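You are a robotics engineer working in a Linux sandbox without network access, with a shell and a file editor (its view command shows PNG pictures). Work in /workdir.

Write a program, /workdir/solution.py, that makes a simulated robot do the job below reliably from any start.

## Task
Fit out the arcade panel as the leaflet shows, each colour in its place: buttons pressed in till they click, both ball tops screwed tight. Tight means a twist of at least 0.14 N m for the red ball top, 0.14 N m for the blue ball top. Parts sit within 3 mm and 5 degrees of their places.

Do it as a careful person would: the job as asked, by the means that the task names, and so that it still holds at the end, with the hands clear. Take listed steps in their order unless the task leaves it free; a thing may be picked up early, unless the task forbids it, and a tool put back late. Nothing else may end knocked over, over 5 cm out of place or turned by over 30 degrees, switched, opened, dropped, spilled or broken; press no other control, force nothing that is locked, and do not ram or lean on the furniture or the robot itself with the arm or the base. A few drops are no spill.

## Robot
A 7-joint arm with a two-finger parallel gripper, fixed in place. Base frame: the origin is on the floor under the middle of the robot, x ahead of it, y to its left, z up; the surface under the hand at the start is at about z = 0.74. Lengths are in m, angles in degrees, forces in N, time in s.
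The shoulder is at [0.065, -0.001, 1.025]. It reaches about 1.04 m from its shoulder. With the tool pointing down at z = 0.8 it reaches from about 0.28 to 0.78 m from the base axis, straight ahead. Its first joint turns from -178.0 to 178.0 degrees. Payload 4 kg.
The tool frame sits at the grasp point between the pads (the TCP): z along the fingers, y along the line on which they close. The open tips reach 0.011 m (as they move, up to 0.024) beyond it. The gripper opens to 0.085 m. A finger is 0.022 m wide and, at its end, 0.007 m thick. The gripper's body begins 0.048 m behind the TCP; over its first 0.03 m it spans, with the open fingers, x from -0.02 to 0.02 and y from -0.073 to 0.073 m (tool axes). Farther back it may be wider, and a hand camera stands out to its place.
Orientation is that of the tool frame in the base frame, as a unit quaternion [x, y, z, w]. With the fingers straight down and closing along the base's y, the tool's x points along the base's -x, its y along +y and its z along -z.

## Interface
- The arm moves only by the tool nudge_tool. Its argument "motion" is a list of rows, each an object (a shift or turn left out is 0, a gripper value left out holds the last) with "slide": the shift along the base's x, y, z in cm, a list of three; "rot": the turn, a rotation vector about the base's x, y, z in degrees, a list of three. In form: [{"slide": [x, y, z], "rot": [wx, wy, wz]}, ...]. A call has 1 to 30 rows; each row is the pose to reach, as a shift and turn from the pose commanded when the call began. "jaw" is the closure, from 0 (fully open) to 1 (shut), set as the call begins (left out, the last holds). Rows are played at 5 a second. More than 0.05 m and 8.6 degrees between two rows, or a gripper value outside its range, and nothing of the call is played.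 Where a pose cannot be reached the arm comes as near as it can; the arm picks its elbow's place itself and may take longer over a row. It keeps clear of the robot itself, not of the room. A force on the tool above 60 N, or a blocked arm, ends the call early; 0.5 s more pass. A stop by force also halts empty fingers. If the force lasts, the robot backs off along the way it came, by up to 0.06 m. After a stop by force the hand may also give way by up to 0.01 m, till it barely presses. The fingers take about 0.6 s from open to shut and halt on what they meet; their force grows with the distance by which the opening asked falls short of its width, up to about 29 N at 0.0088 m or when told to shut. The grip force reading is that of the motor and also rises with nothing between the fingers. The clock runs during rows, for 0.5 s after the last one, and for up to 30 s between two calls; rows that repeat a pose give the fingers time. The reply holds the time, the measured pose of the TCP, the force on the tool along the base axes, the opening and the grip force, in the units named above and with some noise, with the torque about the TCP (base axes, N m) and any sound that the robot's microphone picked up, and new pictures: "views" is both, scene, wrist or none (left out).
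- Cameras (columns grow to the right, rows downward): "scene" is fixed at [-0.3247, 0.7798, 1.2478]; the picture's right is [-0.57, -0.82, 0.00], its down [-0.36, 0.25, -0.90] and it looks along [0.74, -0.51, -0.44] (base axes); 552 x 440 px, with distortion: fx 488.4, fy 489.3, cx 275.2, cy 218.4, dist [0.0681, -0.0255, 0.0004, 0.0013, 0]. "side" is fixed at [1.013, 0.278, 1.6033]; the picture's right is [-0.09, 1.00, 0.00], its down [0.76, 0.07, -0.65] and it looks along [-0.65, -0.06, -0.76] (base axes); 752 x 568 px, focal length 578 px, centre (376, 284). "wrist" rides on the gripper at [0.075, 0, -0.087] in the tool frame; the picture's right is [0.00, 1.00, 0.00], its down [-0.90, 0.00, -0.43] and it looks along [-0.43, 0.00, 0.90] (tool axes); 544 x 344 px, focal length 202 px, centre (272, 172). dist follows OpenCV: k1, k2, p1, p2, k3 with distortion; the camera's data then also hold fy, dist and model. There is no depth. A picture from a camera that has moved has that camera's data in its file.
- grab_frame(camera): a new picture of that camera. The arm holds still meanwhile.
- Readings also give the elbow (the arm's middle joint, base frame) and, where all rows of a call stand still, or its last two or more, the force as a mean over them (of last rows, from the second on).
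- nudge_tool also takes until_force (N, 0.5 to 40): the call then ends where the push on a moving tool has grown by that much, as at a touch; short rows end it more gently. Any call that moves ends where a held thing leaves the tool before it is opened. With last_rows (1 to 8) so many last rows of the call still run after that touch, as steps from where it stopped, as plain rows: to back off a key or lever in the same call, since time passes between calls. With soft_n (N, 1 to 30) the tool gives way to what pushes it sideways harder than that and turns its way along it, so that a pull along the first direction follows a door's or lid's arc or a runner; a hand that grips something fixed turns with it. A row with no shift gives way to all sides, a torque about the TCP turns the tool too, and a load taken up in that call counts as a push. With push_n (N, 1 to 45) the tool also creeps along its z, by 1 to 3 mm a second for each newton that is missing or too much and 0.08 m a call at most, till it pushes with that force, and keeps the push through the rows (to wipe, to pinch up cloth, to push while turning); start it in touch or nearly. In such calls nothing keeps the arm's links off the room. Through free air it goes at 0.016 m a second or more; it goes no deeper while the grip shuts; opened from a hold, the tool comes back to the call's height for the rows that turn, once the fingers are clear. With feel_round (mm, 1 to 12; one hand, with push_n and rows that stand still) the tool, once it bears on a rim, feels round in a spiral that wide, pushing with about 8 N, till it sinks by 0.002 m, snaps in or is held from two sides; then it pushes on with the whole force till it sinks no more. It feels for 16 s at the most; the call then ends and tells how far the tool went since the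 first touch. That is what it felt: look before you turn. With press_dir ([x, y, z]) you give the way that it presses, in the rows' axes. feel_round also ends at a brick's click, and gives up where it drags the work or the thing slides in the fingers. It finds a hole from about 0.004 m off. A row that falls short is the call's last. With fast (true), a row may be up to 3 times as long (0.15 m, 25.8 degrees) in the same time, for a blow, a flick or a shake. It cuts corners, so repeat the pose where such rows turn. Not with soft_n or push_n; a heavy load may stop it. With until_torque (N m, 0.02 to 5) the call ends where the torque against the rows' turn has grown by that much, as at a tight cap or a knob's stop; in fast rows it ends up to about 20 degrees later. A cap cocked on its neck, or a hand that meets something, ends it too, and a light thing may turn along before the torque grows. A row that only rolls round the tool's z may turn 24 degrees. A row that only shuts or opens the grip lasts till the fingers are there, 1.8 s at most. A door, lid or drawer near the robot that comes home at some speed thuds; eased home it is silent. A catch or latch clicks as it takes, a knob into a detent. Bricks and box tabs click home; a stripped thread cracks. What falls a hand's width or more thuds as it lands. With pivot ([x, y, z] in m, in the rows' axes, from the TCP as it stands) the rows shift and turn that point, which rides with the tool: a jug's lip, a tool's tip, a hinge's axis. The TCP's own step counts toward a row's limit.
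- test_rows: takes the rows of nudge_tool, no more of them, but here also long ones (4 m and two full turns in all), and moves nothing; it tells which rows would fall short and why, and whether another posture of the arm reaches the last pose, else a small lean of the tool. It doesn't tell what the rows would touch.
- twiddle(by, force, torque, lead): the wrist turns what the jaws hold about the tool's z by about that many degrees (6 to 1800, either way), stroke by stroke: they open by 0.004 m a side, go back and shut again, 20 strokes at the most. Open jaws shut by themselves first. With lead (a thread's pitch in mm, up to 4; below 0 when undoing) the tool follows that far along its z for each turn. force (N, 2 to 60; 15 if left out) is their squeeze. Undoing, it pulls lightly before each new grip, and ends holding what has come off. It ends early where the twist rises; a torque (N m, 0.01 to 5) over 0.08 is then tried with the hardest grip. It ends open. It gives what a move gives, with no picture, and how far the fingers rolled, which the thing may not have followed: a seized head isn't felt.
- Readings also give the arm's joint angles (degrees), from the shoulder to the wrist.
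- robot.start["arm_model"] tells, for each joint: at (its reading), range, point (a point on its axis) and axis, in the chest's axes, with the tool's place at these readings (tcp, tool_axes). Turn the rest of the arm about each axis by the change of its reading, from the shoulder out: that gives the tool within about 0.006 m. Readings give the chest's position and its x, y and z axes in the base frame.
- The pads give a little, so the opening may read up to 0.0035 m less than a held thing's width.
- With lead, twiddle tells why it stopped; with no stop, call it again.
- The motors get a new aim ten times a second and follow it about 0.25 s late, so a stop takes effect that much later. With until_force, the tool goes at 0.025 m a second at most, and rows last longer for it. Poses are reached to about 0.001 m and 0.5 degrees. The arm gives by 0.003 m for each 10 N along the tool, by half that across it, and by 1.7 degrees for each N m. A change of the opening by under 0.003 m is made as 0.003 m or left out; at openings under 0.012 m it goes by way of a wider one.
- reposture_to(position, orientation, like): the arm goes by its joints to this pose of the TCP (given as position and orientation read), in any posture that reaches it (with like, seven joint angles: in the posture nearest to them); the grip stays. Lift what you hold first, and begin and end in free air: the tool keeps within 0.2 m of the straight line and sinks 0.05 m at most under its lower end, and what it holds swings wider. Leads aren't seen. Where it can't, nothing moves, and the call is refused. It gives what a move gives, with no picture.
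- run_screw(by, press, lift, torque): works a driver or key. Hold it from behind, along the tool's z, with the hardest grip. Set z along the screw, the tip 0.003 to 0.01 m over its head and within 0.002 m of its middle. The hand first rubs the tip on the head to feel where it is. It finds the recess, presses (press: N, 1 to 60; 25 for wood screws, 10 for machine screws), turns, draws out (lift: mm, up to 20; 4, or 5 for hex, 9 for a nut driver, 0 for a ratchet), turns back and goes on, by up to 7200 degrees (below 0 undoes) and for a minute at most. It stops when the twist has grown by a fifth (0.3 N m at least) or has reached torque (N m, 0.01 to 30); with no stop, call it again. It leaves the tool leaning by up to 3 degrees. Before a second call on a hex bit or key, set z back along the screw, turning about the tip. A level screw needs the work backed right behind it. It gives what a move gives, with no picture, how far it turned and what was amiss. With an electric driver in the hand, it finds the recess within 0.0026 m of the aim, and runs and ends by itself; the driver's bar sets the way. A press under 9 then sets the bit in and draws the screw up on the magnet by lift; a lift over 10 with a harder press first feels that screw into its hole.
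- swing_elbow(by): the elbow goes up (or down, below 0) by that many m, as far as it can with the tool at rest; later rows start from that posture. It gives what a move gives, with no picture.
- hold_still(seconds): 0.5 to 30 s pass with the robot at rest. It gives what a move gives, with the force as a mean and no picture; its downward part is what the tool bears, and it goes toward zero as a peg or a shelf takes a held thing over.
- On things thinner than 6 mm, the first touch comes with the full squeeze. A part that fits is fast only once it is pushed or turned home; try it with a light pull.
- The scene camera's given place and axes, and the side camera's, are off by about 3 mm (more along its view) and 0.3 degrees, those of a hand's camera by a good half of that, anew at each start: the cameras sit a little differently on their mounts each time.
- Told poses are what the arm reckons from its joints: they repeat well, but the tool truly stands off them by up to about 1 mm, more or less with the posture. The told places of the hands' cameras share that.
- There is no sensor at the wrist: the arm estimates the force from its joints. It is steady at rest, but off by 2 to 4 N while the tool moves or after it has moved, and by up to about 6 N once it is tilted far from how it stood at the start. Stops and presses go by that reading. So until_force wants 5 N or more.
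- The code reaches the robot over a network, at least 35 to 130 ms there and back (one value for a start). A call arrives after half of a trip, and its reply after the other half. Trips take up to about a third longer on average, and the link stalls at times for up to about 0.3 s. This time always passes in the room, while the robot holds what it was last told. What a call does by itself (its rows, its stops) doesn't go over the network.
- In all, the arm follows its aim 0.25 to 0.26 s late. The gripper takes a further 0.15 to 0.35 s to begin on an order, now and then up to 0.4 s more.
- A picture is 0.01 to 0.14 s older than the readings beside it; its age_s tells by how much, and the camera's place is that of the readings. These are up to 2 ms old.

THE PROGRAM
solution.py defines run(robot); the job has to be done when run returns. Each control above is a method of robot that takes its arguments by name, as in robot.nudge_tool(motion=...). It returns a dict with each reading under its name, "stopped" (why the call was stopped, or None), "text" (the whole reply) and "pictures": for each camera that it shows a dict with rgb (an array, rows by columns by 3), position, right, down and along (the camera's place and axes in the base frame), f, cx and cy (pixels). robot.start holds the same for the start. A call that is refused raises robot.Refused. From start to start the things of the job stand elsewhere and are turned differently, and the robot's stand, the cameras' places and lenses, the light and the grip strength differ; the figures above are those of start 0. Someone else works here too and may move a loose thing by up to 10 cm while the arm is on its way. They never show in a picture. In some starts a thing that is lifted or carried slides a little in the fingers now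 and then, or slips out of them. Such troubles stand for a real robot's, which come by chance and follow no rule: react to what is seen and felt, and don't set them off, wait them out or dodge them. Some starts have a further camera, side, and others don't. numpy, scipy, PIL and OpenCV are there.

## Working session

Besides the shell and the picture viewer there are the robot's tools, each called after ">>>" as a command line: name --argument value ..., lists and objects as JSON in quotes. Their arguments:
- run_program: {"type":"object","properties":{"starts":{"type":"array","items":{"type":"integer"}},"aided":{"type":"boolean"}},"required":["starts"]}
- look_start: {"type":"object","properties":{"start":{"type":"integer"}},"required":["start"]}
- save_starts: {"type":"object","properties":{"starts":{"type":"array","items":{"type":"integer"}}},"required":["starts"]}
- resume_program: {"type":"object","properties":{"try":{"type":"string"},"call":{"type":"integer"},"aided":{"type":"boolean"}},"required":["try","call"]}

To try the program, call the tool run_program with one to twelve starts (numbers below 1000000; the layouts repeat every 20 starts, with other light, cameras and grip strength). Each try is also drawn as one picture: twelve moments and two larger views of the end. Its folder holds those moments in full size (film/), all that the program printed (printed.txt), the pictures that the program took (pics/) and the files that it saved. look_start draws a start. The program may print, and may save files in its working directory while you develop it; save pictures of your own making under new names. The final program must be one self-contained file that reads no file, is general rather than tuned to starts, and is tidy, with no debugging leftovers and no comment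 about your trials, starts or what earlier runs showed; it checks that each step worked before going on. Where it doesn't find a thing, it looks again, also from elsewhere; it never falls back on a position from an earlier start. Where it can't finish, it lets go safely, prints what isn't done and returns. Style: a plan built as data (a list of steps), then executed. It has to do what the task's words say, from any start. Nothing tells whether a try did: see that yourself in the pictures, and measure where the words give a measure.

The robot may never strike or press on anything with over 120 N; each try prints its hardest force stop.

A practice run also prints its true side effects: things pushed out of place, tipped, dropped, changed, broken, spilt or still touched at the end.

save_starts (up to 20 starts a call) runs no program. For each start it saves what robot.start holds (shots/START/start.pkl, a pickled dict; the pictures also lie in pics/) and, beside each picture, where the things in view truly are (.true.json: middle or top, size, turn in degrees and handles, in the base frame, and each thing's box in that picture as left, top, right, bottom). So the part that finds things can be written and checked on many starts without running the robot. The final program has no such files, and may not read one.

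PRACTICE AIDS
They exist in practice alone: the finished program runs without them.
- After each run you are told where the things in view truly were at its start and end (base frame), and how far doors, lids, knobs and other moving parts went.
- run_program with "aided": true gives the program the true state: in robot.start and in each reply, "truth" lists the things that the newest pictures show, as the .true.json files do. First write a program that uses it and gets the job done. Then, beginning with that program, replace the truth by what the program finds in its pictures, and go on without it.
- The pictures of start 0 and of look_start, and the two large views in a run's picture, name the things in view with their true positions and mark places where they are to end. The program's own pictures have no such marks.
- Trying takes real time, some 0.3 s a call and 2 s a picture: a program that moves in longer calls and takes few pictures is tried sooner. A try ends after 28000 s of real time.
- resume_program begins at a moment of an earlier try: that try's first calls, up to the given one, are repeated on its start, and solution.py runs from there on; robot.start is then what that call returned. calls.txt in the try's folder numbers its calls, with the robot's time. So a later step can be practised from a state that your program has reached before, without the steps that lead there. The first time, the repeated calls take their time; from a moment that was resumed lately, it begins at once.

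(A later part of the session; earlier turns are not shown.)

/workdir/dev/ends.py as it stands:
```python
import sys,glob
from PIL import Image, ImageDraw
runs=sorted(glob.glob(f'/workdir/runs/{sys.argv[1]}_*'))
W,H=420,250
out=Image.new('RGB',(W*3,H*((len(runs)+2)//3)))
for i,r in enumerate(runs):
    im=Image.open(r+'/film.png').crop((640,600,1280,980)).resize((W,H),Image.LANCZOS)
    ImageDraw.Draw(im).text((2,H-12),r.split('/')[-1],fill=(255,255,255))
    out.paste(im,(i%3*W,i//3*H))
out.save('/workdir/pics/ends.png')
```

View /workdir/pics/ends.png

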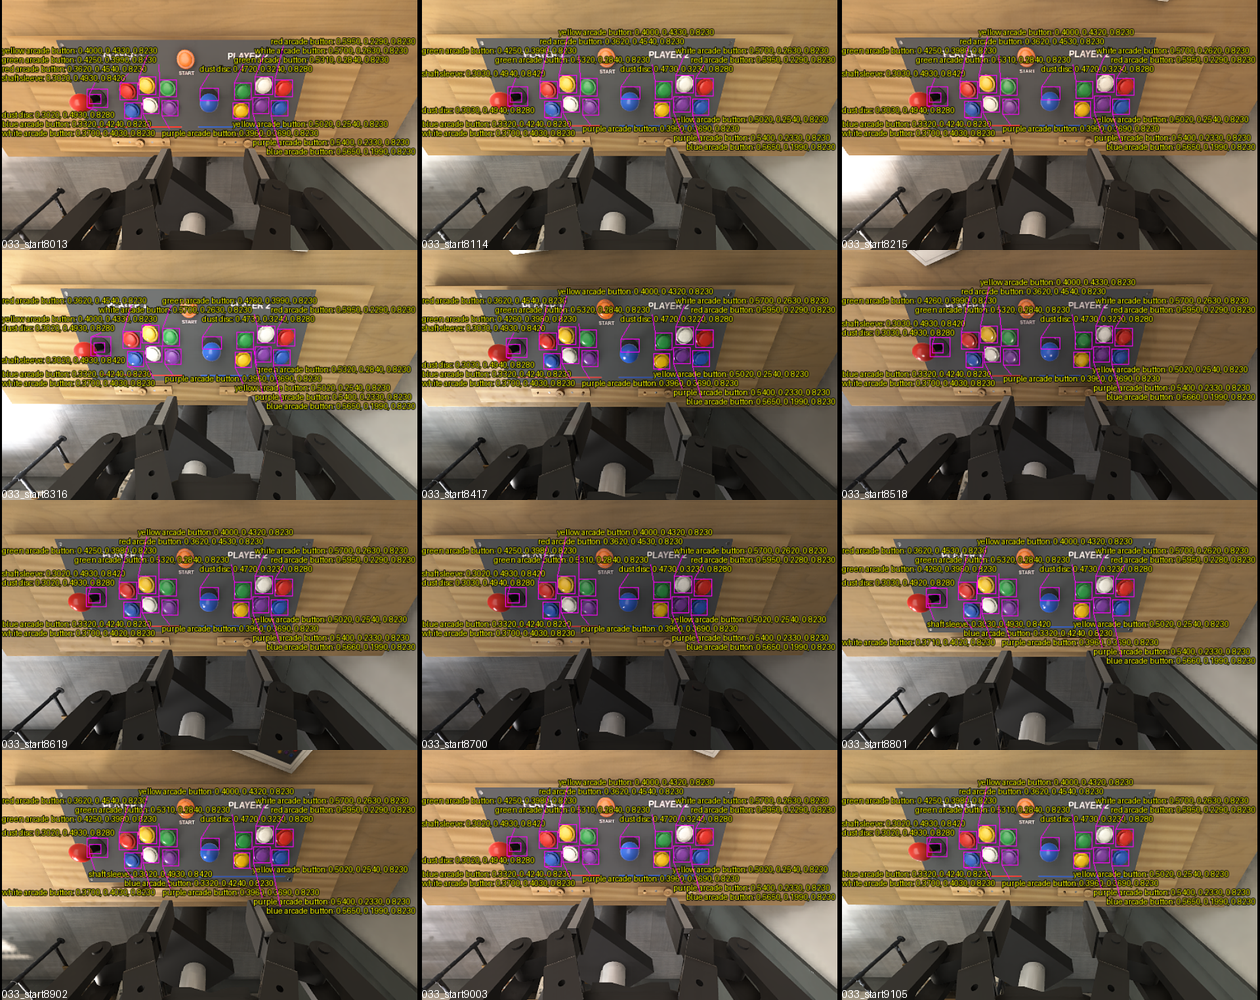

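>>> run_program --starts '[10004,10106,10207,10308,10409,10510,10611,10712,10803,10915,11017,11119]'

```text
start 10004: the program ran to its end; ended at 871 s after 532 calls; force stops 0; side effects: none; picture: runs/034_start10004/film.png
truly, at the start (base frame, m): shaft sleeve middle [0.275, 0.316, 0.778], turned 45.0 degrees; dust disc middle [0.228, 0.362, 0.774], turned 45.0 degrees; shaft sleeve middle [0.401, 0.19, 0.778], turned 45.0 degrees; dust disc middle [0.447, 0.143, 0.774], turned 45.0 degrees; yellow arcade button middle [0.551, 0.042, 0.771], turned 45.0 degrees; green arcade button middle [0.601, -0.008, 0.771], turned 45.0 degrees; blue arcade button middle [0.338, 0.253, 0.771], turned 45.0 degrees; white arcade button middle [0.65, 0.042, 0.771], turned 45.0 degrees; purple arcade button middle [0.078, 0.516, 0.771], turned 45.0 degrees; green arcade button middle [0.177, 0.615, 0.771], turned 45.0 degrees; white arcade button middle [0.177, 0.516, 0.771], turned 45.0 degrees; red arcade button middle [0.127, 0.565, 0.771], turned 45.0 degrees; yellow arcade button middle [0.127, 0.466, 0.771], turned 45.0 degrees; purple arcade button middle [0.7, 0.091, 0.771], turned 45.0 degrees; blue arcade button middle [0.601, 0.091, 0.771], turned 45.0 degrees; orange arcade button middle [0.226, 0.565, 0.771], turned 45.0 degrees
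truly, at the end (base frame, m): shaft sleeve middle [0.302, 0.493, 0.842], turned 31.0 degrees; dust disc middle [0.302, 0.494, 0.828], turned 45.0 degrees; shaft sleeve middle [0.472, 0.324, 0.842], turned 45.0 degrees; dust disc middle [0.473, 0.324, 0.828], turned 45.0 degrees; red arcade button middle [0.595, 0.229, 0.823], turned 60.0 degrees; yellow arcade button middle [0.502, 0.254, 0.823], turned 45.0 degrees; green arcade button middle [0.532, 0.284, 0.823], turned 45.0 degrees; blue arcade button middle [0.332, 0.424, 0.823], turned 45.0 degrees; white arcade button middle [0.57, 0.263, 0.823], turned 0.0 degrees; purple arcade button middle [0.396, 0.369, 0.823], turned 75.0 degrees; green arcade button middle [0.425, 0.398, 0.823], turned 95.0 degrees; white arcade button middle [0.37, 0.403, 0.823], turned 60.0 degrees; red arcade button middle [0.362, 0.454, 0.823], turned 34.0 degrees; yellow arcade button middle [0.4, 0.432, 0.823], turned 0.0 degrees; purple arcade button middle [0.54, 0.233, 0.823], turned 13.0 degrees; blue arcade button middle [0.565, 0.199, 0.823], turned 55.0 degrees
the ball top resists a twist of 0.63 N m
the ball top resists a twist of 0.61 N m

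start 10106: the program ran to its end; ended at 888 s after 543 calls; force stops 0; side effects: none; picture: runs/034_start10106/film.png
truly, at the start (base frame, m): shaft sleeve middle [0.275, 0.316, 0.778], turned 45.0 degrees; dust disc middle [0.228, 0.362, 0.774], turned 45.0 degrees; shaft sleeve middle [0.401, 0.19, 0.778], turned 45.0 degrees; dust disc middle [0.447, 0.143, 0.774], turned 45.0 degrees; red arcade button middle [0.65, 0.141, 0.771], turned 45.0 degrees; yellow arcade button middle [0.551, 0.042, 0.771], turned 45.0 degrees; green arcade button middle [0.601, -0.008, 0.771], turned 45.0 degrees; blue arcade button middle [0.338, 0.253, 0.771], turned 45.0 degrees; white arcade button middle [0.65, 0.042, 0.771], turned 45.0 degrees; purple arcade button middle [0.078, 0.516, 0.771], turned 45.0 degrees; green arcade button middle [0.177, 0.615, 0.771], turned 45.0 degrees; white arcade button middle [0.177, 0.516, 0.771], turned 45.0 degrees; red arcade button middle [0.127, 0.565, 0.771], turned 45.0 degrees; yellow arcade button middle [0.127, 0.466, 0.771], turned 45.0 degrees; purple arcade button middle [0.7, 0.091, 0.771], turned 45.0 degrees; blue arcade button middle [0.601, 0.091, 0.771], turned 45.0 degrees
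truly, at the end (base frame, m): shaft sleeve middle [0.303, 0.494, 0.842], turned 45.0 degrees; dust disc middle [0.303, 0.494, 0.828], turned 45.0 degrees; shaft sleeve middle [0.472, 0.324, 0.842], turned 45.0 degrees; dust disc middle [0.472, 0.324, 0.828], turned 45.0 degrees; red arcade button middle [0.595, 0.229, 0.823], turned 49.0 degrees; yellow arcade button middle [0.4, 0.433, 0.823], turned 0.0 degrees; green arcade button middle [0.531, 0.284, 0.823], turned 45.0 degrees; blue arcade button middle [0.332, 0.424, 0.823], turned 34.0 degrees; white arcade button middle [0.57, 0.263, 0.823], turned 0.0 degrees; purple arcade button middle [0.396, 0.369, 0.823], turned 75.0 degrees; green arcade button middle [0.425, 0.399, 0.823], turned 105.0 degrees; white arcade button middle [0.37, 0.403, 0.823], turned 60.0 degrees; red arcade button middle [0.362, 0.454, 0.823], turned 45.0 degrees; yellow arcade button middle [0.502, 0.254, 0.823], turned 45.0 degrees; purple arcade button middle [0.54, 0.233, 0.823], turned 14.0 degrees; blue arcade button middle [0.565, 0.199, 0.823], turned 56.0 degrees
the ball top resists a twist of 0.56 N m
the ball top resists a twist of 0.59 N m

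start 10207: the program ran to its end; ended at 866 s after 536 calls; force stops 0; side effects: none; picture: runs/034_start10207/film.png
truly, at the start (base frame, m): shaft sleeve middle [0.275, 0.316, 0.778], turned 45.0 degrees; dust disc middle [0.228, 0.362, 0.774], turned 45.0 degrees; shaft sleeve middle [0.401, 0.19, 0.778], turned 45.0 degrees; dust disc middle [0.447, 0.143, 0.774], turned 45.0 degrees; red arcade button middle [0.65, 0.141, 0.771], turned 45.0 degrees; yellow arcade button middle [0.551, 0.042, 0.771], turned 45.0 degrees; green arcade button middle [0.601, -0.008, 0.771], turned 45.0 degrees; blue arcade button middle [0.338, 0.253, 0.771], turned 45.0 degrees; white arcade button middle [0.65, 0.042, 0.771], turned 45.0 degrees; purple arcade button middle [0.078, 0.516, 0.771], turned 45.0 degrees; green arcade button middle [0.177, 0.615, 0.771], turned 45.0 degrees; white arcade button middle [0.177, 0.516, 0.771], turned 45.0 degrees; red arcade button middle [0.127, 0.565, 0.771], turned 45.0 degrees; yellow arcade button middle [0.127, 0.466, 0.771], turned 45.0 degrees; purple arcade button middle [0.7, 0.091, 0.771], turned 45.0 degrees; blue arcade button middle [0.601, 0.091, 0.771], turned 45.0 degrees
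truly, at the end (base frame, m): shaft sleeve middle [0.303, 0.493, 0.842], turned 45.0 degrees; dust disc middle [0.303, 0.494, 0.828], turned 45.0 degrees; shaft sleeve middle [0.473, 0.323, 0.842], turned 45.0 degrees; dust disc middle [0.473, 0.323, 0.828], turned 45.0 degrees; red arcade button middle [0.595, 0.229, 0.823], turned 26.0 degrees; yellow arcade button middle [0.502, 0.254, 0.823], turned 45.0 degrees; green arcade button middle [0.532, 0.284, 0.823], turned 45.0 degrees; blue arcade button middle [0.332, 0.424, 0.823], turned 45.0 degrees; white arcade button middle [0.57, 0.263, 0.823], turned 0.0 degrees; purple arcade button middle [0.396, 0.369, 0.823], turned 75.0 degrees; green arcade button middle [0.426, 0.398, 0.823], turned 79.0 degrees; white arcade button middle [0.37, 0.403, 0.823], turned 60.0 degrees; red arcade button middle [0.362, 0.454, 0.823], turned 45.0 degrees; yellow arcade button middle [0.4, 0.432, 0.823], turned 0.0 degrees; purple arcade button middle [0.54, 0.233, 0.823], turned 15.0 degrees; blue arcade button middle [0.566, 0.199, 0.823], turned 56.0 degrees
green button at player 1 back 3: the part is no longer where it was
the ball top resists a twist of 0.47 N m
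the ball top resists a twist of 0.57 N m

start 10308: the program ran to its end; ended at 844 s after 520 calls; force stops 0; side effects: none; picture: runs/034_start10308/film.png
truly, at the start (base frame, m): shaft sleeve middle [0.275, 0.316, 0.778], turned 45.0 degrees; dust disc middle [0.228, 0.362, 0.774], turned 45.0 degrees; shaft sleeve middle [0.401, 0.19, 0.778], turned 45.0 degrees; dust disc middle [0.447, 0.143, 0.774], turned 45.0 degrees; red arcade button middle [0.65, 0.141, 0.771], turned 45.0 degrees; yellow arcade button middle [0.551, 0.042, 0.771], turned 45.0 degrees; green arcade button middle [0.601, -0.008, 0.771], turned 45.0 degrees; blue arcade button middle [0.338, 0.253, 0.771], turned 45.0 degrees; white arcade button middle [0.65, 0.042, 0.771], turned 45.0 degrees; purple arcade button middle [0.078, 0.516, 0.771], turned 45.0 degrees; green arcade button middle [0.177, 0.615, 0.771], turned 45.0 degrees; white arcade button middle [0.177, 0.516, 0.771], turned 45.0 degrees; red arcade button middle [0.127, 0.565, 0.771], turned 45.0 degrees; yellow arcade button middle [0.127, 0.466, 0.771], turned 45.0 degrees; purple arcade button middle [0.7, 0.091, 0.771], turned 45.0 degrees; blue arcade button middle [0.601, 0.091, 0.771], turned 45.0 degrees
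truly, at the end (base frame, m): shaft sleeve middle [0.302, 0.493, 0.842], turned 44.0 degrees; dust disc middle [0.302, 0.493, 0.828], turned 0.0 degrees; shaft sleeve middle [0.472, 0.323, 0.842], turned 45.0 degrees; dust disc middle [0.473, 0.323, 0.828], turned 45.0 degrees; red arcade button middle [0.595, 0.229, 0.823], turned 49.0 degrees; yellow arcade button middle [0.502, 0.254, 0.823], turned 45.0 degrees; green arcade button middle [0.532, 0.284, 0.823], turned 45.0 degrees; blue arcade button middle [0.332, 0.424, 0.823], turned 34.0 degrees; white arcade button middle [0.57, 0.263, 0.823], turned 0.0 degrees; purple arcade button middle [0.396, 0.369, 0.823], turned 75.0 degrees; green arcade button middle [0.425, 0.398, 0.823], turned 94.0 degrees; white arcade button middle [0.37, 0.403, 0.823], turned 59.0 degrees; red arcade button middle [0.362, 0.454, 0.823], turned 34.0 degrees; yellow arcade button middle [0.4, 0.432, 0.823], turned 0.0 degrees; purple arcade button middle [0.54, 0.233, 0.823], turned 15.0 degrees; blue arcade button middle [0.565, 0.199, 0.823], turned 55.0 degrees
the ball top resists a twist of 0.65 N m
the ball top resists a twist of 0.62 N m

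start 10409: the program ran to its end; ended at 862 s after 532 calls; force stops 0; side effects: none; picture: runs/034_start10409/film.png
truly, at the start (base frame, m): shaft sleeve middle [0.275, 0.316, 0.778], turned 45.0 degrees; dust disc middle [0.228, 0.362, 0.774], turned 45.0 degrees; shaft sleeve middle [0.401, 0.19, 0.778], turned 45.0 degrees; dust disc middle [0.447, 0.143, 0.774], turned 45.0 degrees; red arcade button middle [0.65, 0.141, 0.771], turned 45.0 degrees; yellow arcade button middle [0.551, 0.042, 0.771], turned 45.0 degrees; green arcade button middle [0.601, -0.007, 0.771], turned 45.0 degrees; blue arcade button middle [0.338, 0.253, 0.771], turned 45.0 degrees; white arcade button middle [0.65, 0.042, 0.771], turned 45.0 degrees; purple arcade button middle [0.077, 0.516, 0.771], turned 45.0 degrees; green arcade button middle [0.176, 0.615, 0.771], turned 45.0 degrees; white arcade button middle [0.176, 0.516, 0.771], turned 45.0 degrees; red arcade button middle [0.127, 0.565, 0.771], turned 45.0 degrees; yellow arcade button middle [0.127, 0.466, 0.771], turned 45.0 degrees; purple arcade button middle [0.7, 0.092, 0.771], turned 45.0 degrees; blue arcade button middle [0.601, 0.092, 0.771], turned 45.0 degrees
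truly, at the end (base frame, m): shaft sleeve middle [0.303, 0.494, 0.842], turned 45.0 degrees; dust disc middle [0.302, 0.493, 0.828], turned 89.0 degrees; shaft sleeve middle [0.472, 0.324, 0.842], turned 50.0 degrees; dust disc middle [0.472, 0.324, 0.828], turned 90.0 degrees; red arcade button middle [0.595, 0.229, 0.823], turned 49.0 degrees; yellow arcade button middle [0.502, 0.254, 0.823], turned 45.0 degrees; green arcade button middle [0.531, 0.284, 0.823], turned 45.0 degrees; blue arcade button middle [0.332, 0.424, 0.823], turned 45.0 degrees; white arcade button middle [0.57, 0.263, 0.823], turned 0.0 degrees; purple arcade button middle [0.396, 0.369, 0.823], turned 78.0 degrees; green arcade button middle [0.425, 0.399, 0.823], turned 105.0 degrees; white arcade button middle [0.37, 0.403, 0.823], turned 60.0 degrees; red arcade button middle [0.362, 0.454, 0.823], turned 45.0 degrees; yellow arcade button middle [0.4, 0.433, 0.823], turned 0.0 degrees; purple arcade button middle [0.54, 0.233, 0.823], turned 14.0 degrees; blue arcade button middle [0.565, 0.199, 0.823], turned 56.0 degrees
the ball top resists a twist of 0.60 N m
the ball top resists a twist of 0.55 N m

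start 10510: the program ran to its end; ended at 842 s after 506 calls; force stops 0; side effects: none; picture: runs/034_start10510/film.png
truly, at the start (base frame, m): shaft sleeve middle [0.275, 0.316, 0.778], turned 45.0 degrees; dust disc middle [0.228, 0.362, 0.774], turned 45.0 degrees; shaft sleeve middle [0.401, 0.19, 0.778], turned 45.0 degrees; dust disc middle [0.447, 0.143, 0.774], turned 45.0 degrees; red arcade button middle [0.65, 0.141, 0.771], turned 45.0 degrees; yellow arcade button middle [0.551, 0.042, 0.771], turned 45.0 degrees; green arcade button middle [0.601, -0.007, 0.771], turned 45.0 degrees; blue arcade button middle [0.338, 0.253, 0.771], turned 45.0 degrees; white arcade button middle [0.65, 0.042, 0.771], turned 45.0 degrees; purple arcade button middle [0.077, 0.516, 0.771], turned 45.0 degrees; green arcade button middle [0.176, 0.615, 0.771], turned 45.0 degrees; white arcade button middle [0.176, 0.516, 0.771], turned 45.0 degrees; red arcade button middle [0.127, 0.565, 0.771], turned 45.0 degrees; yellow arcade button middle [0.127, 0.466, 0.771], turned 45.0 degrees; purple arcade button middle [0.7, 0.092, 0.771], turned 45.0 degrees; blue arcade button middle [0.601, 0.092, 0.771], turned 45.0 degrees
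truly, at the end (base frame, m): shaft sleeve middle [0.302, 0.494, 0.842], turned 46.0 degrees; dust disc middle [0.302, 0.493, 0.828], turned 45.0 degrees; shaft sleeve middle [0.472, 0.323, 0.842], turned 44.0 degrees; dust disc middle [0.473, 0.323, 0.828], turned 45.0 degrees; red arcade button middle [0.595, 0.229, 0.823], turned 27.0 degrees; yellow arcade button middle [0.502, 0.254, 0.823], turned 45.0 degrees; green arcade button middle [0.531, 0.284, 0.823], turned 45.0 degrees; blue arcade button middle [0.332, 0.424, 0.823], turned 45.0 degrees; white arcade button middle [0.569, 0.263, 0.823], turned 0.0 degrees; purple arcade button middle [0.396, 0.369, 0.823], turned 75.0 degrees; green arcade button middle [0.425, 0.399, 0.823], turned 103.0 degrees; white arcade button middle [0.37, 0.403, 0.823], turned 60.0 degrees; red arcade button middle [0.362, 0.454, 0.823], turned 45.0 degrees; yellow arcade button middle [0.4, 0.433, 0.823], turned 0.0 degrees; purple arcade button middle [0.54, 0.233, 0.823], turned 15.0 degrees; blue arcade button middle [0.565, 0.199, 0.823], turned 56.0 degrees
the ball top resists a twist of 0.36 N m
the ball top resists a twist of 0.44 N m

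start 10611: the program ran to its end; ended at 863 s after 534 calls; force stops 0; side effects: none; picture: runs/034_start10611/film.png
truly, at the start (base frame, m): shaft sleeve middle [0.275, 0.316, 0.778], turned 45.0 degrees; dust disc middle [0.228, 0.362, 0.774], turned 45.0 degrees; shaft sleeve middle [0.401, 0.19, 0.778], turned 45.0 degrees; dust disc middle [0.447, 0.143, 0.774], turned 45.0 degrees; red arcade button middle [0.65, 0.141, 0.771], turned 45.0 degrees; yellow arcade button middle [0.551, 0.042, 0.771], turned 45.0 degrees; green arcade button middle [0.601, -0.008, 0.771], turned 45.0 degrees; blue arcade button middle [0.338, 0.253, 0.771], turned 45.0 degrees; white arcade button middle [0.65, 0.042, 0.771], turned 45.0 degrees; purple arcade button middle [0.078, 0.516, 0.771], turned 45.0 degrees; green arcade button middle [0.177, 0.615, 0.771], turned 45.0 degrees; white arcade button middle [0.177, 0.516, 0.771], turned 45.0 degrees; red arcade button middle [0.127, 0.565, 0.771], turned 45.0 degrees; yellow arcade button middle [0.127, 0.466, 0.771], turned 45.0 degrees; purple arcade button middle [0.7, 0.091, 0.771], turned 45.0 degrees; blue arcade button middle [0.601, 0.091, 0.771], turned 45.0 degrees
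truly, at the end (base frame, m): shaft sleeve middle [0.303, 0.494, 0.842], turned 46.0 degrees; dust disc middle [0.303, 0.494, 0.828], turned 90.0 degrees; shaft sleeve middle [0.472, 0.324, 0.842], turned 45.0 degrees; dust disc middle [0.473, 0.324, 0.828], turned 45.0 degrees; red arcade button middle [0.595, 0.229, 0.823], turned 27.0 degrees; yellow arcade button middle [0.502, 0.254, 0.823], turned 45.0 degrees; green arcade button middle [0.531, 0.284, 0.823], turned 45.0 degrees; blue arcade button middle [0.332, 0.424, 0.823], turned 45.0 degrees; white arcade button middle [0.57, 0.263, 0.823], turned 0.0 degrees; purple arcade button middle [0.396, 0.369, 0.823], turned 76.0 degrees; green arcade button middle [0.425, 0.399, 0.823], turned 104.0 degrees; white arcade button middle [0.37, 0.403, 0.823], turned 60.0 degrees; red arcade button middle [0.362, 0.454, 0.823], turned 79.0 degrees; yellow arcade button middle [0.4, 0.433, 0.823], turned -1.0 degrees; purple arcade button middle [0.54, 0.233, 0.823], turned 15.0 degrees; blue arcade button middle [0.565, 0.199, 0.823], turned 55.0 degrees
red button at player 1 back 1: the part is no longer where it was
the ball top resists a twist of 0.49 N m
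the ball top resists a twist of 0.41 N m

start 10712: the program ran to its end; ended at 834 s after 518 calls; force stops 0; side effects: none; picture: runs/034_start10712/film.png
truly, at the start (base frame, m): shaft sleeve middle [0.275, 0.316, 0.778], turned 45.0 degrees; dust disc middle [0.228, 0.362, 0.774], turned 45.0 degrees; shaft sleeve middle [0.401, 0.19, 0.778], turned 45.0 degrees; dust disc middle [0.447, 0.143, 0.774], turned 45.0 degrees; red arcade button middle [0.65, 0.141, 0.771], turned 45.0 degrees; yellow arcade button middle [0.551, 0.042, 0.771], turned 45.0 degrees; green arcade button middle [0.601, -0.008, 0.771], turned 45.0 degrees; blue arcade button middle [0.338, 0.253, 0.771], turned 45.0 degrees; white arcade button middle [0.65, 0.042, 0.771], turned 45.0 degrees; purple arcade button middle [0.078, 0.516, 0.771], turned 45.0 degrees; green arcade button middle [0.177, 0.615, 0.771], turned 45.0 degrees; white arcade button middle [0.177, 0.516, 0.771], turned 45.0 degrees; red arcade button middle [0.127, 0.565, 0.771], turned 45.0 degrees; yellow arcade button middle [0.127, 0.466, 0.771], turned 45.0 degrees; purple arcade button middle [0.7, 0.091, 0.771], turned 45.0 degrees; blue arcade button middle [0.601, 0.091, 0.771], turned 45.0 degrees
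truly, at the end (base frame, m): shaft sleeve middle [0.303, 0.493, 0.842], turned 45.0 degrees; dust disc middle [0.303, 0.494, 0.828], turned 45.0 degrees; shaft sleeve middle [0.472, 0.323, 0.842], turned 45.0 degrees; dust disc middle [0.472, 0.323, 0.828], turned 45.0 degrees; red arcade button middle [0.595, 0.229, 0.823], turned 49.0 degrees; yellow arcade button middle [0.502, 0.254, 0.823], turned 45.0 degrees; green arcade button middle [0.531, 0.284, 0.823], turned 45.0 degrees; blue arcade button middle [0.332, 0.424, 0.823], turned 45.0 degrees; white arcade button middle [0.57, 0.263, 0.823], turned 0.0 degrees; purple arcade button middle [0.396, 0.369, 0.823], turned 76.0 degrees; green arcade button middle [0.425, 0.398, 0.823], turned 105.0 degrees; white arcade button middle [0.37, 0.403, 0.823], turned 60.0 degrees; red arcade button middle [0.362, 0.453, 0.823], turned 45.0 degrees; yellow arcade button middle [0.4, 0.432, 0.823], turned -11.0 degrees; purple arcade button middle [0.54, 0.233, 0.823], turned 14.0 degrees; blue arcade button middle [0.565, 0.199, 0.823], turned 56.0 degrees
the ball top resists a twist of 0.67 N m
the ball top resists a twist of 0.52 N m

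start 10803: the program ran to its end; ended at 839 s after 509 calls; force stops 0; side effects: none; picture: runs/034_start10803/film.png
truly, at the start (base frame, m): shaft sleeve middle [0.275, 0.316, 0.778], turned 45.0 degrees; dust disc middle [0.228, 0.362, 0.774], turned 45.0 degrees; shaft sleeve middle [0.401, 0.19, 0.778], turned 45.0 degrees; dust disc middle [0.447, 0.143, 0.774], turned 45.0 degrees; red arcade button middle [0.65, 0.141, 0.771], turned 45.0 degrees; yellow arcade button middle [0.551, 0.042, 0.771], turned 45.0 degrees; green arcade button middle [0.601, -0.007, 0.771], turned 45.0 degrees; blue arcade button middle [0.338, 0.253, 0.771], turned 45.0 degrees; white arcade button middle [0.65, 0.042, 0.771], turned 45.0 degrees; purple arcade button middle [0.077, 0.516, 0.771], turned 45.0 degrees; green arcade button middle [0.176, 0.615, 0.771], turned 45.0 degrees; white arcade button middle [0.176, 0.516, 0.771], turned 45.0 degrees; red arcade button middle [0.127, 0.565, 0.771], turned 45.0 degrees; yellow arcade button middle [0.127, 0.466, 0.771], turned 45.0 degrees; purple arcade button middle [0.7, 0.092, 0.771], turned 45.0 degrees; blue arcade button middle [0.601, 0.092, 0.771], turned 45.0 degrees
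truly, at the end (base frame, m): shaft sleeve middle [0.303, 0.494, 0.842], turned 45.0 degrees; dust disc middle [0.302, 0.493, 0.828], turned 75.0 degrees; shaft sleeve middle [0.472, 0.323, 0.842], turned 45.0 degrees; dust disc middle [0.472, 0.324, 0.828], turned 45.0 degrees; red arcade button middle [0.595, 0.229, 0.823], turned 27.0 degrees; yellow arcade button middle [0.502, 0.254, 0.823], turned 45.0 degrees; green arcade button middle [0.531, 0.284, 0.823], turned 45.0 degrees; blue arcade button middle [0.332, 0.424, 0.823], turned 45.0 degrees; white arcade button middle [0.57, 0.263, 0.823], turned 0.0 degrees; purple arcade button middle [0.396, 0.369, 0.823], turned 75.0 degrees; green arcade button middle [0.425, 0.399, 0.823], turned 105.0 degrees; white arcade button middle [0.37, 0.403, 0.823], turned 58.0 degrees; red arcade button middle [0.362, 0.454, 0.823], turned 44.0 degrees; yellow arcade button middle [0.4, 0.433, 0.823], turned 1.0 degrees; purple arcade button middle [0.54, 0.233, 0.823], turned 15.0 degrees; blue arcade button middle [0.565, 0.199, 0.823], turned 56.0 degrees
the ball top resists a twist of 0.55 N m
the ball top resists a twist of 0.41 N m

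start 10915: the program ran to its end; ended at 855 s after 528 calls; force stops 0; side effects: none; picture: runs/034_start10915/film.png
truly, at the start (base frame, m): shaft sleeve middle [0.275, 0.316, 0.778], turned 45.0 degrees; dust disc middle [0.228, 0.362, 0.774], turned 45.0 degrees; shaft sleeve middle [0.401, 0.19, 0.778], turned 45.0 degrees; dust disc middle [0.447, 0.143, 0.774], turned 45.0 degrees; red arcade button middle [0.65, 0.141, 0.771], turned 45.0 degrees; yellow arcade button middle [0.551, 0.042, 0.771], turned 45.0 degrees; green arcade button middle [0.601, -0.007, 0.771], turned 45.0 degrees; blue arcade button middle [0.338, 0.253, 0.771], turned 45.0 degrees; white arcade button middle [0.65, 0.042, 0.771], turned 45.0 degrees; purple arcade button middle [0.077, 0.516, 0.771], turned 45.0 degrees; green arcade button middle [0.176, 0.615, 0.771], turned 45.0 degrees; white arcade button middle [0.176, 0.516, 0.771], turned 45.0 degrees; red arcade button middle [0.127, 0.565, 0.771], turned 45.0 degrees; yellow arcade button middle [0.127, 0.466, 0.771], turned 45.0 degrees; purple arcade button middle [0.7, 0.092, 0.771], turned 45.0 degrees; blue arcade button middle [0.601, 0.092, 0.771], turned 45.0 degrees
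truly, at the end (base frame, m): shaft sleeve middle [0.302, 0.493, 0.842], turned 45.0 degrees; dust disc middle [0.302, 0.493, 0.828], turned 45.0 degrees; shaft sleeve middle [0.472, 0.323, 0.842], turned 45.0 degrees; dust disc middle [0.472, 0.322, 0.828], turned 45.0 degrees; red arcade button middle [0.595, 0.229, 0.823], turned 48.0 degrees; yellow arcade button middle [0.502, 0.254, 0.823], turned 45.0 degrees; green arcade button middle [0.531, 0.284, 0.823], turned 46.0 degrees; blue arcade button middle [0.332, 0.424, 0.823], turned 45.0 degrees; white arcade button middle [0.57, 0.263, 0.823], turned 0.0 degrees; purple arcade button middle [0.395, 0.369, 0.823], turned 75.0 degrees; green arcade button middle [0.425, 0.398, 0.823], turned 105.0 degrees; white arcade button middle [0.37, 0.402, 0.823], turned 60.0 degrees; red arcade button middle [0.361, 0.453, 0.823], turned 45.0 degrees; yellow arcade button middle [0.4, 0.432, 0.823], turned 0.0 degrees; purple arcade button middle [0.54, 0.233, 0.823], turned 14.0 degrees; blue arcade button middle [0.565, 0.199, 0.823], turned 55.0 degrees
the ball top resists a twist of 0.44 N m
the ball top resists a twist of 0.54 N m

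start 11017: the program ran to its end; ended at 903 s after 549 calls; force stops 0; side effects: none; picture: runs/034_start11017/film.png
truly, at the start (base frame, m): shaft sleeve middle [0.275, 0.316, 0.778], turned 45.0 degrees; dust disc middle [0.228, 0.362, 0.774], turned 45.0 degrees; shaft sleeve middle [0.401, 0.19, 0.778], turned 45.0 degrees; dust disc middle [0.447, 0.143, 0.774], turned 45.0 degrees; red arcade button middle [0.65, 0.141, 0.771], turned 45.0 degrees; yellow arcade button middle [0.551, 0.042, 0.771], turned 45.0 degrees; green arcade button middle [0.601, -0.008, 0.771], turned 45.0 degrees; blue arcade button middle [0.338, 0.253, 0.771], turned 45.0 degrees; white arcade button middle [0.65, 0.042, 0.771], turned 45.0 degrees; purple arcade button middle [0.078, 0.516, 0.771], turned 45.0 degrees; green arcade button middle [0.177, 0.615, 0.771], turned 45.0 degrees; white arcade button middle [0.177, 0.516, 0.771], turned 45.0 degrees; red arcade button middle [0.127, 0.565, 0.771], turned 45.0 degrees; yellow arcade button middle [0.127, 0.466, 0.771], turned 45.0 degrees; purple arcade button middle [0.7, 0.091, 0.771], turned 45.0 degrees; blue arcade button middle [0.601, 0.091, 0.771], turned 45.0 degrees
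truly, at the end (base frame, m): shaft sleeve middle [0.303, 0.493, 0.842], turned 45.0 degrees; dust disc middle [0.302, 0.494, 0.828], turned 45.0 degrees; shaft sleeve middle [0.472, 0.324, 0.842], turned 47.0 degrees; dust disc middle [0.472, 0.323, 0.828], turned 0.0 degrees; red arcade button middle [0.595, 0.229, 0.823], turned 49.0 degrees; yellow arcade button middle [0.502, 0.254, 0.823], turned 45.0 degrees; green arcade button middle [0.532, 0.284, 0.823], turned 45.0 degrees; blue arcade button middle [0.332, 0.424, 0.823], turned 45.0 degrees; white arcade button middle [0.57, 0.263, 0.823], turned 0.0 degrees; purple arcade button middle [0.396, 0.369, 0.823], turned 42.0 degrees; green arcade button middle [0.426, 0.398, 0.823], turned 105.0 degrees; white arcade button middle [0.37, 0.403, 0.823], turned 60.0 degrees; red arcade button middle [0.362, 0.454, 0.823], turned 45.0 degrees; yellow arcade button middle [0.4, 0.432, 0.823], turned 0.0 degrees; purple arcade button middle [0.54, 0.233, 0.823], turned 12.0 degrees; blue arcade button middle [0.566, 0.199, 0.823], turned 56.0 degrees
purple button at player 1 front 3: the part is no longer where it was
the ball top resists a twist of 0.42 N m
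the ball top resists a twist of 0.39 N m

start 11119: the program ran to its end; ended at 854 s after 519 calls; force stops 0; side effects: none; picture: runs/034_start11119/film.png
truly, at the start (base frame, m): shaft sleeve middle [0.275, 0.316, 0.778], turned 45.0 degrees; dust disc middle [0.228, 0.362, 0.774], turned 45.0 degrees; shaft sleeve middle [0.401, 0.19, 0.778], turned 45.0 degrees; dust disc middle [0.447, 0.143, 0.774], turned 45.0 degrees; red arcade button middle [0.65, 0.141, 0.771], turned 45.0 degrees; yellow arcade button middle [0.551, 0.042, 0.771], turned 45.0 degrees; green arcade button middle [0.601, -0.008, 0.771], turned 45.0 degrees; blue arcade button middle [0.338, 0.253, 0.771], turned 45.0 degrees; white arcade button middle [0.65, 0.042, 0.771], turned 45.0 degrees; purple arcade button middle [0.078, 0.516, 0.771], turned 45.0 degrees; green arcade button middle [0.177, 0.615, 0.771], turned 45.0 degrees; white arcade button middle [0.177, 0.516, 0.771], turned 45.0 degrees; red arcade button middle [0.127, 0.565, 0.771], turned 45.0 degrees; yellow arcade button middle [0.127, 0.466, 0.771], turned 45.0 degrees; purple arcade button middle [0.7, 0.091, 0.771], turned 45.0 degrees; blue arcade button middle [0.601, 0.091, 0.771], turned 45.0 degrees
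truly, at the end (base frame, m): shaft sleeve middle [0.303, 0.493, 0.842], turned 45.0 degrees; dust disc middle [0.303, 0.494, 0.828], turned 44.0 degrees; shaft sleeve middle [0.472, 0.324, 0.842], turned 45.0 degrees; dust disc middle [0.472, 0.324, 0.828], turned 45.0 degrees; red arcade button middle [0.595, 0.229, 0.823], turned 49.0 degrees; yellow arcade button middle [0.502, 0.254, 0.823], turned 42.0 degrees; green arcade button middle [0.532, 0.284, 0.823], turned 45.0 degrees; blue arcade button middle [0.332, 0.424, 0.823], turned 45.0 degrees; white arcade button middle [0.57, 0.263, 0.823], turned 0.0 degrees; purple arcade button middle [0.396, 0.369, 0.823], turned 79.0 degrees; green arcade button middle [0.426, 0.399, 0.823], turned 104.0 degrees; white arcade button middle [0.37, 0.403, 0.823], turned 60.0 degrees; red arcade button middle [0.362, 0.454, 0.823], turned 45.0 degrees; yellow arcade button middle [0.4, 0.432, 0.823], turned 0.0 degrees; purple arcade button middle [0.54, 0.233, 0.823], turned 15.0 degrees; blue arcade button middle [0.565, 0.199, 0.823], turned 57.0 degrees
the ball top resists a twist of 0.65 N m
the ball top resists a twist of 0.55 N m
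```

```bash
cd /workdir && python3 dev/ends.py 034 && cmp solution.py runs/034_start11119/solution.py && cmp solution.py dev/final_v3.py && echo same; grep -nE "trace|pickle|open\(|truth|import" solution.py; grep -hE "slipped|dropped|left the tool" runs/03[34]_*/printed.txt | wc -l
```

```text
same
7:from contextlib import suppress
8:from dataclasses import dataclass, replace
9:from functools import lru_cache
11:import cv2
12:import numpy as np
13:from scipy.ndimage import gaussian_filter1d
14:from scipy.optimize import least_squares
15:from scipy.spatial.transform import Rotation
0
```

View /workdir/pics/ends.png

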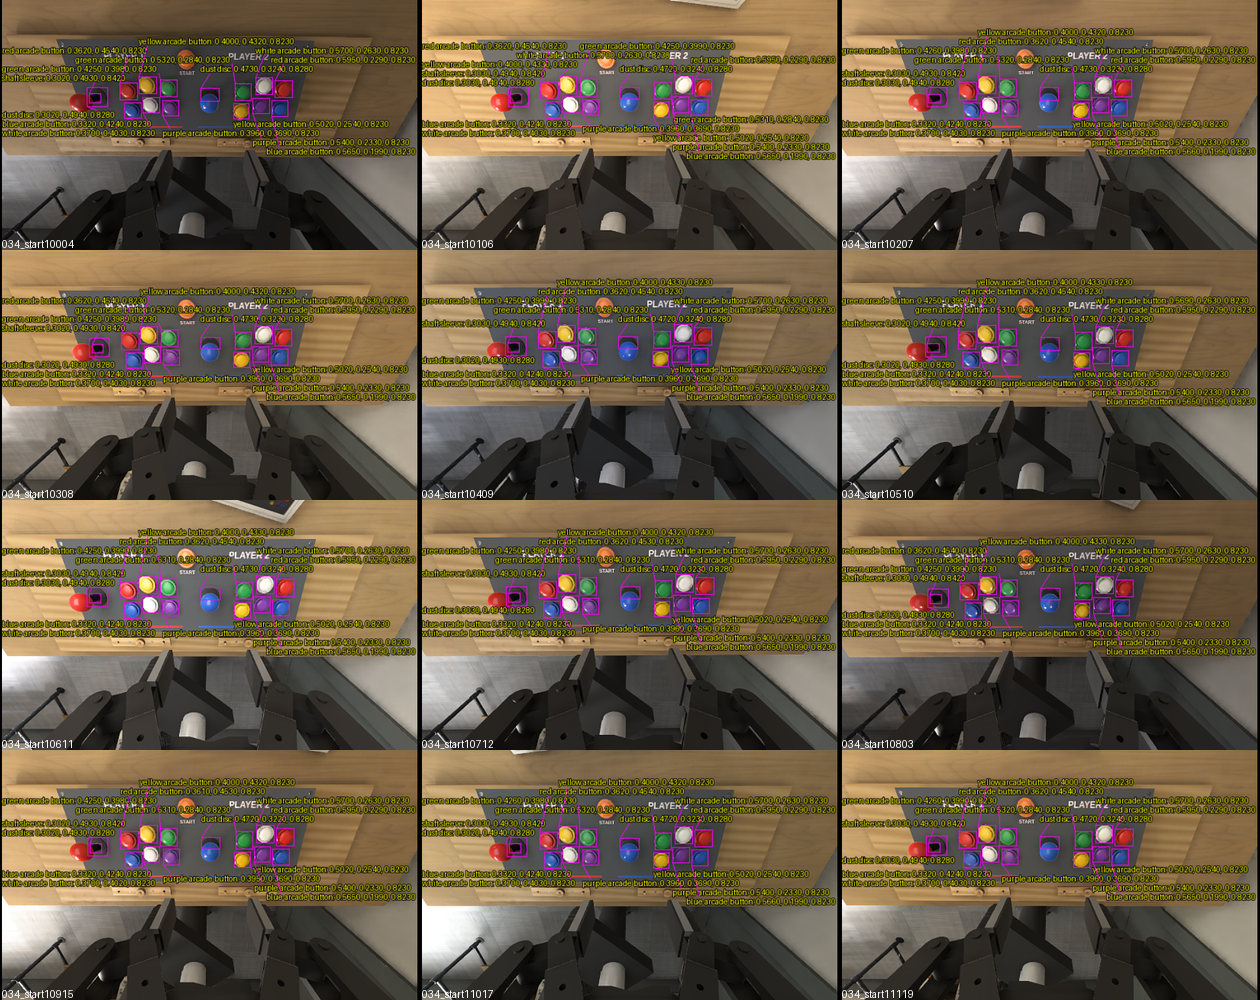

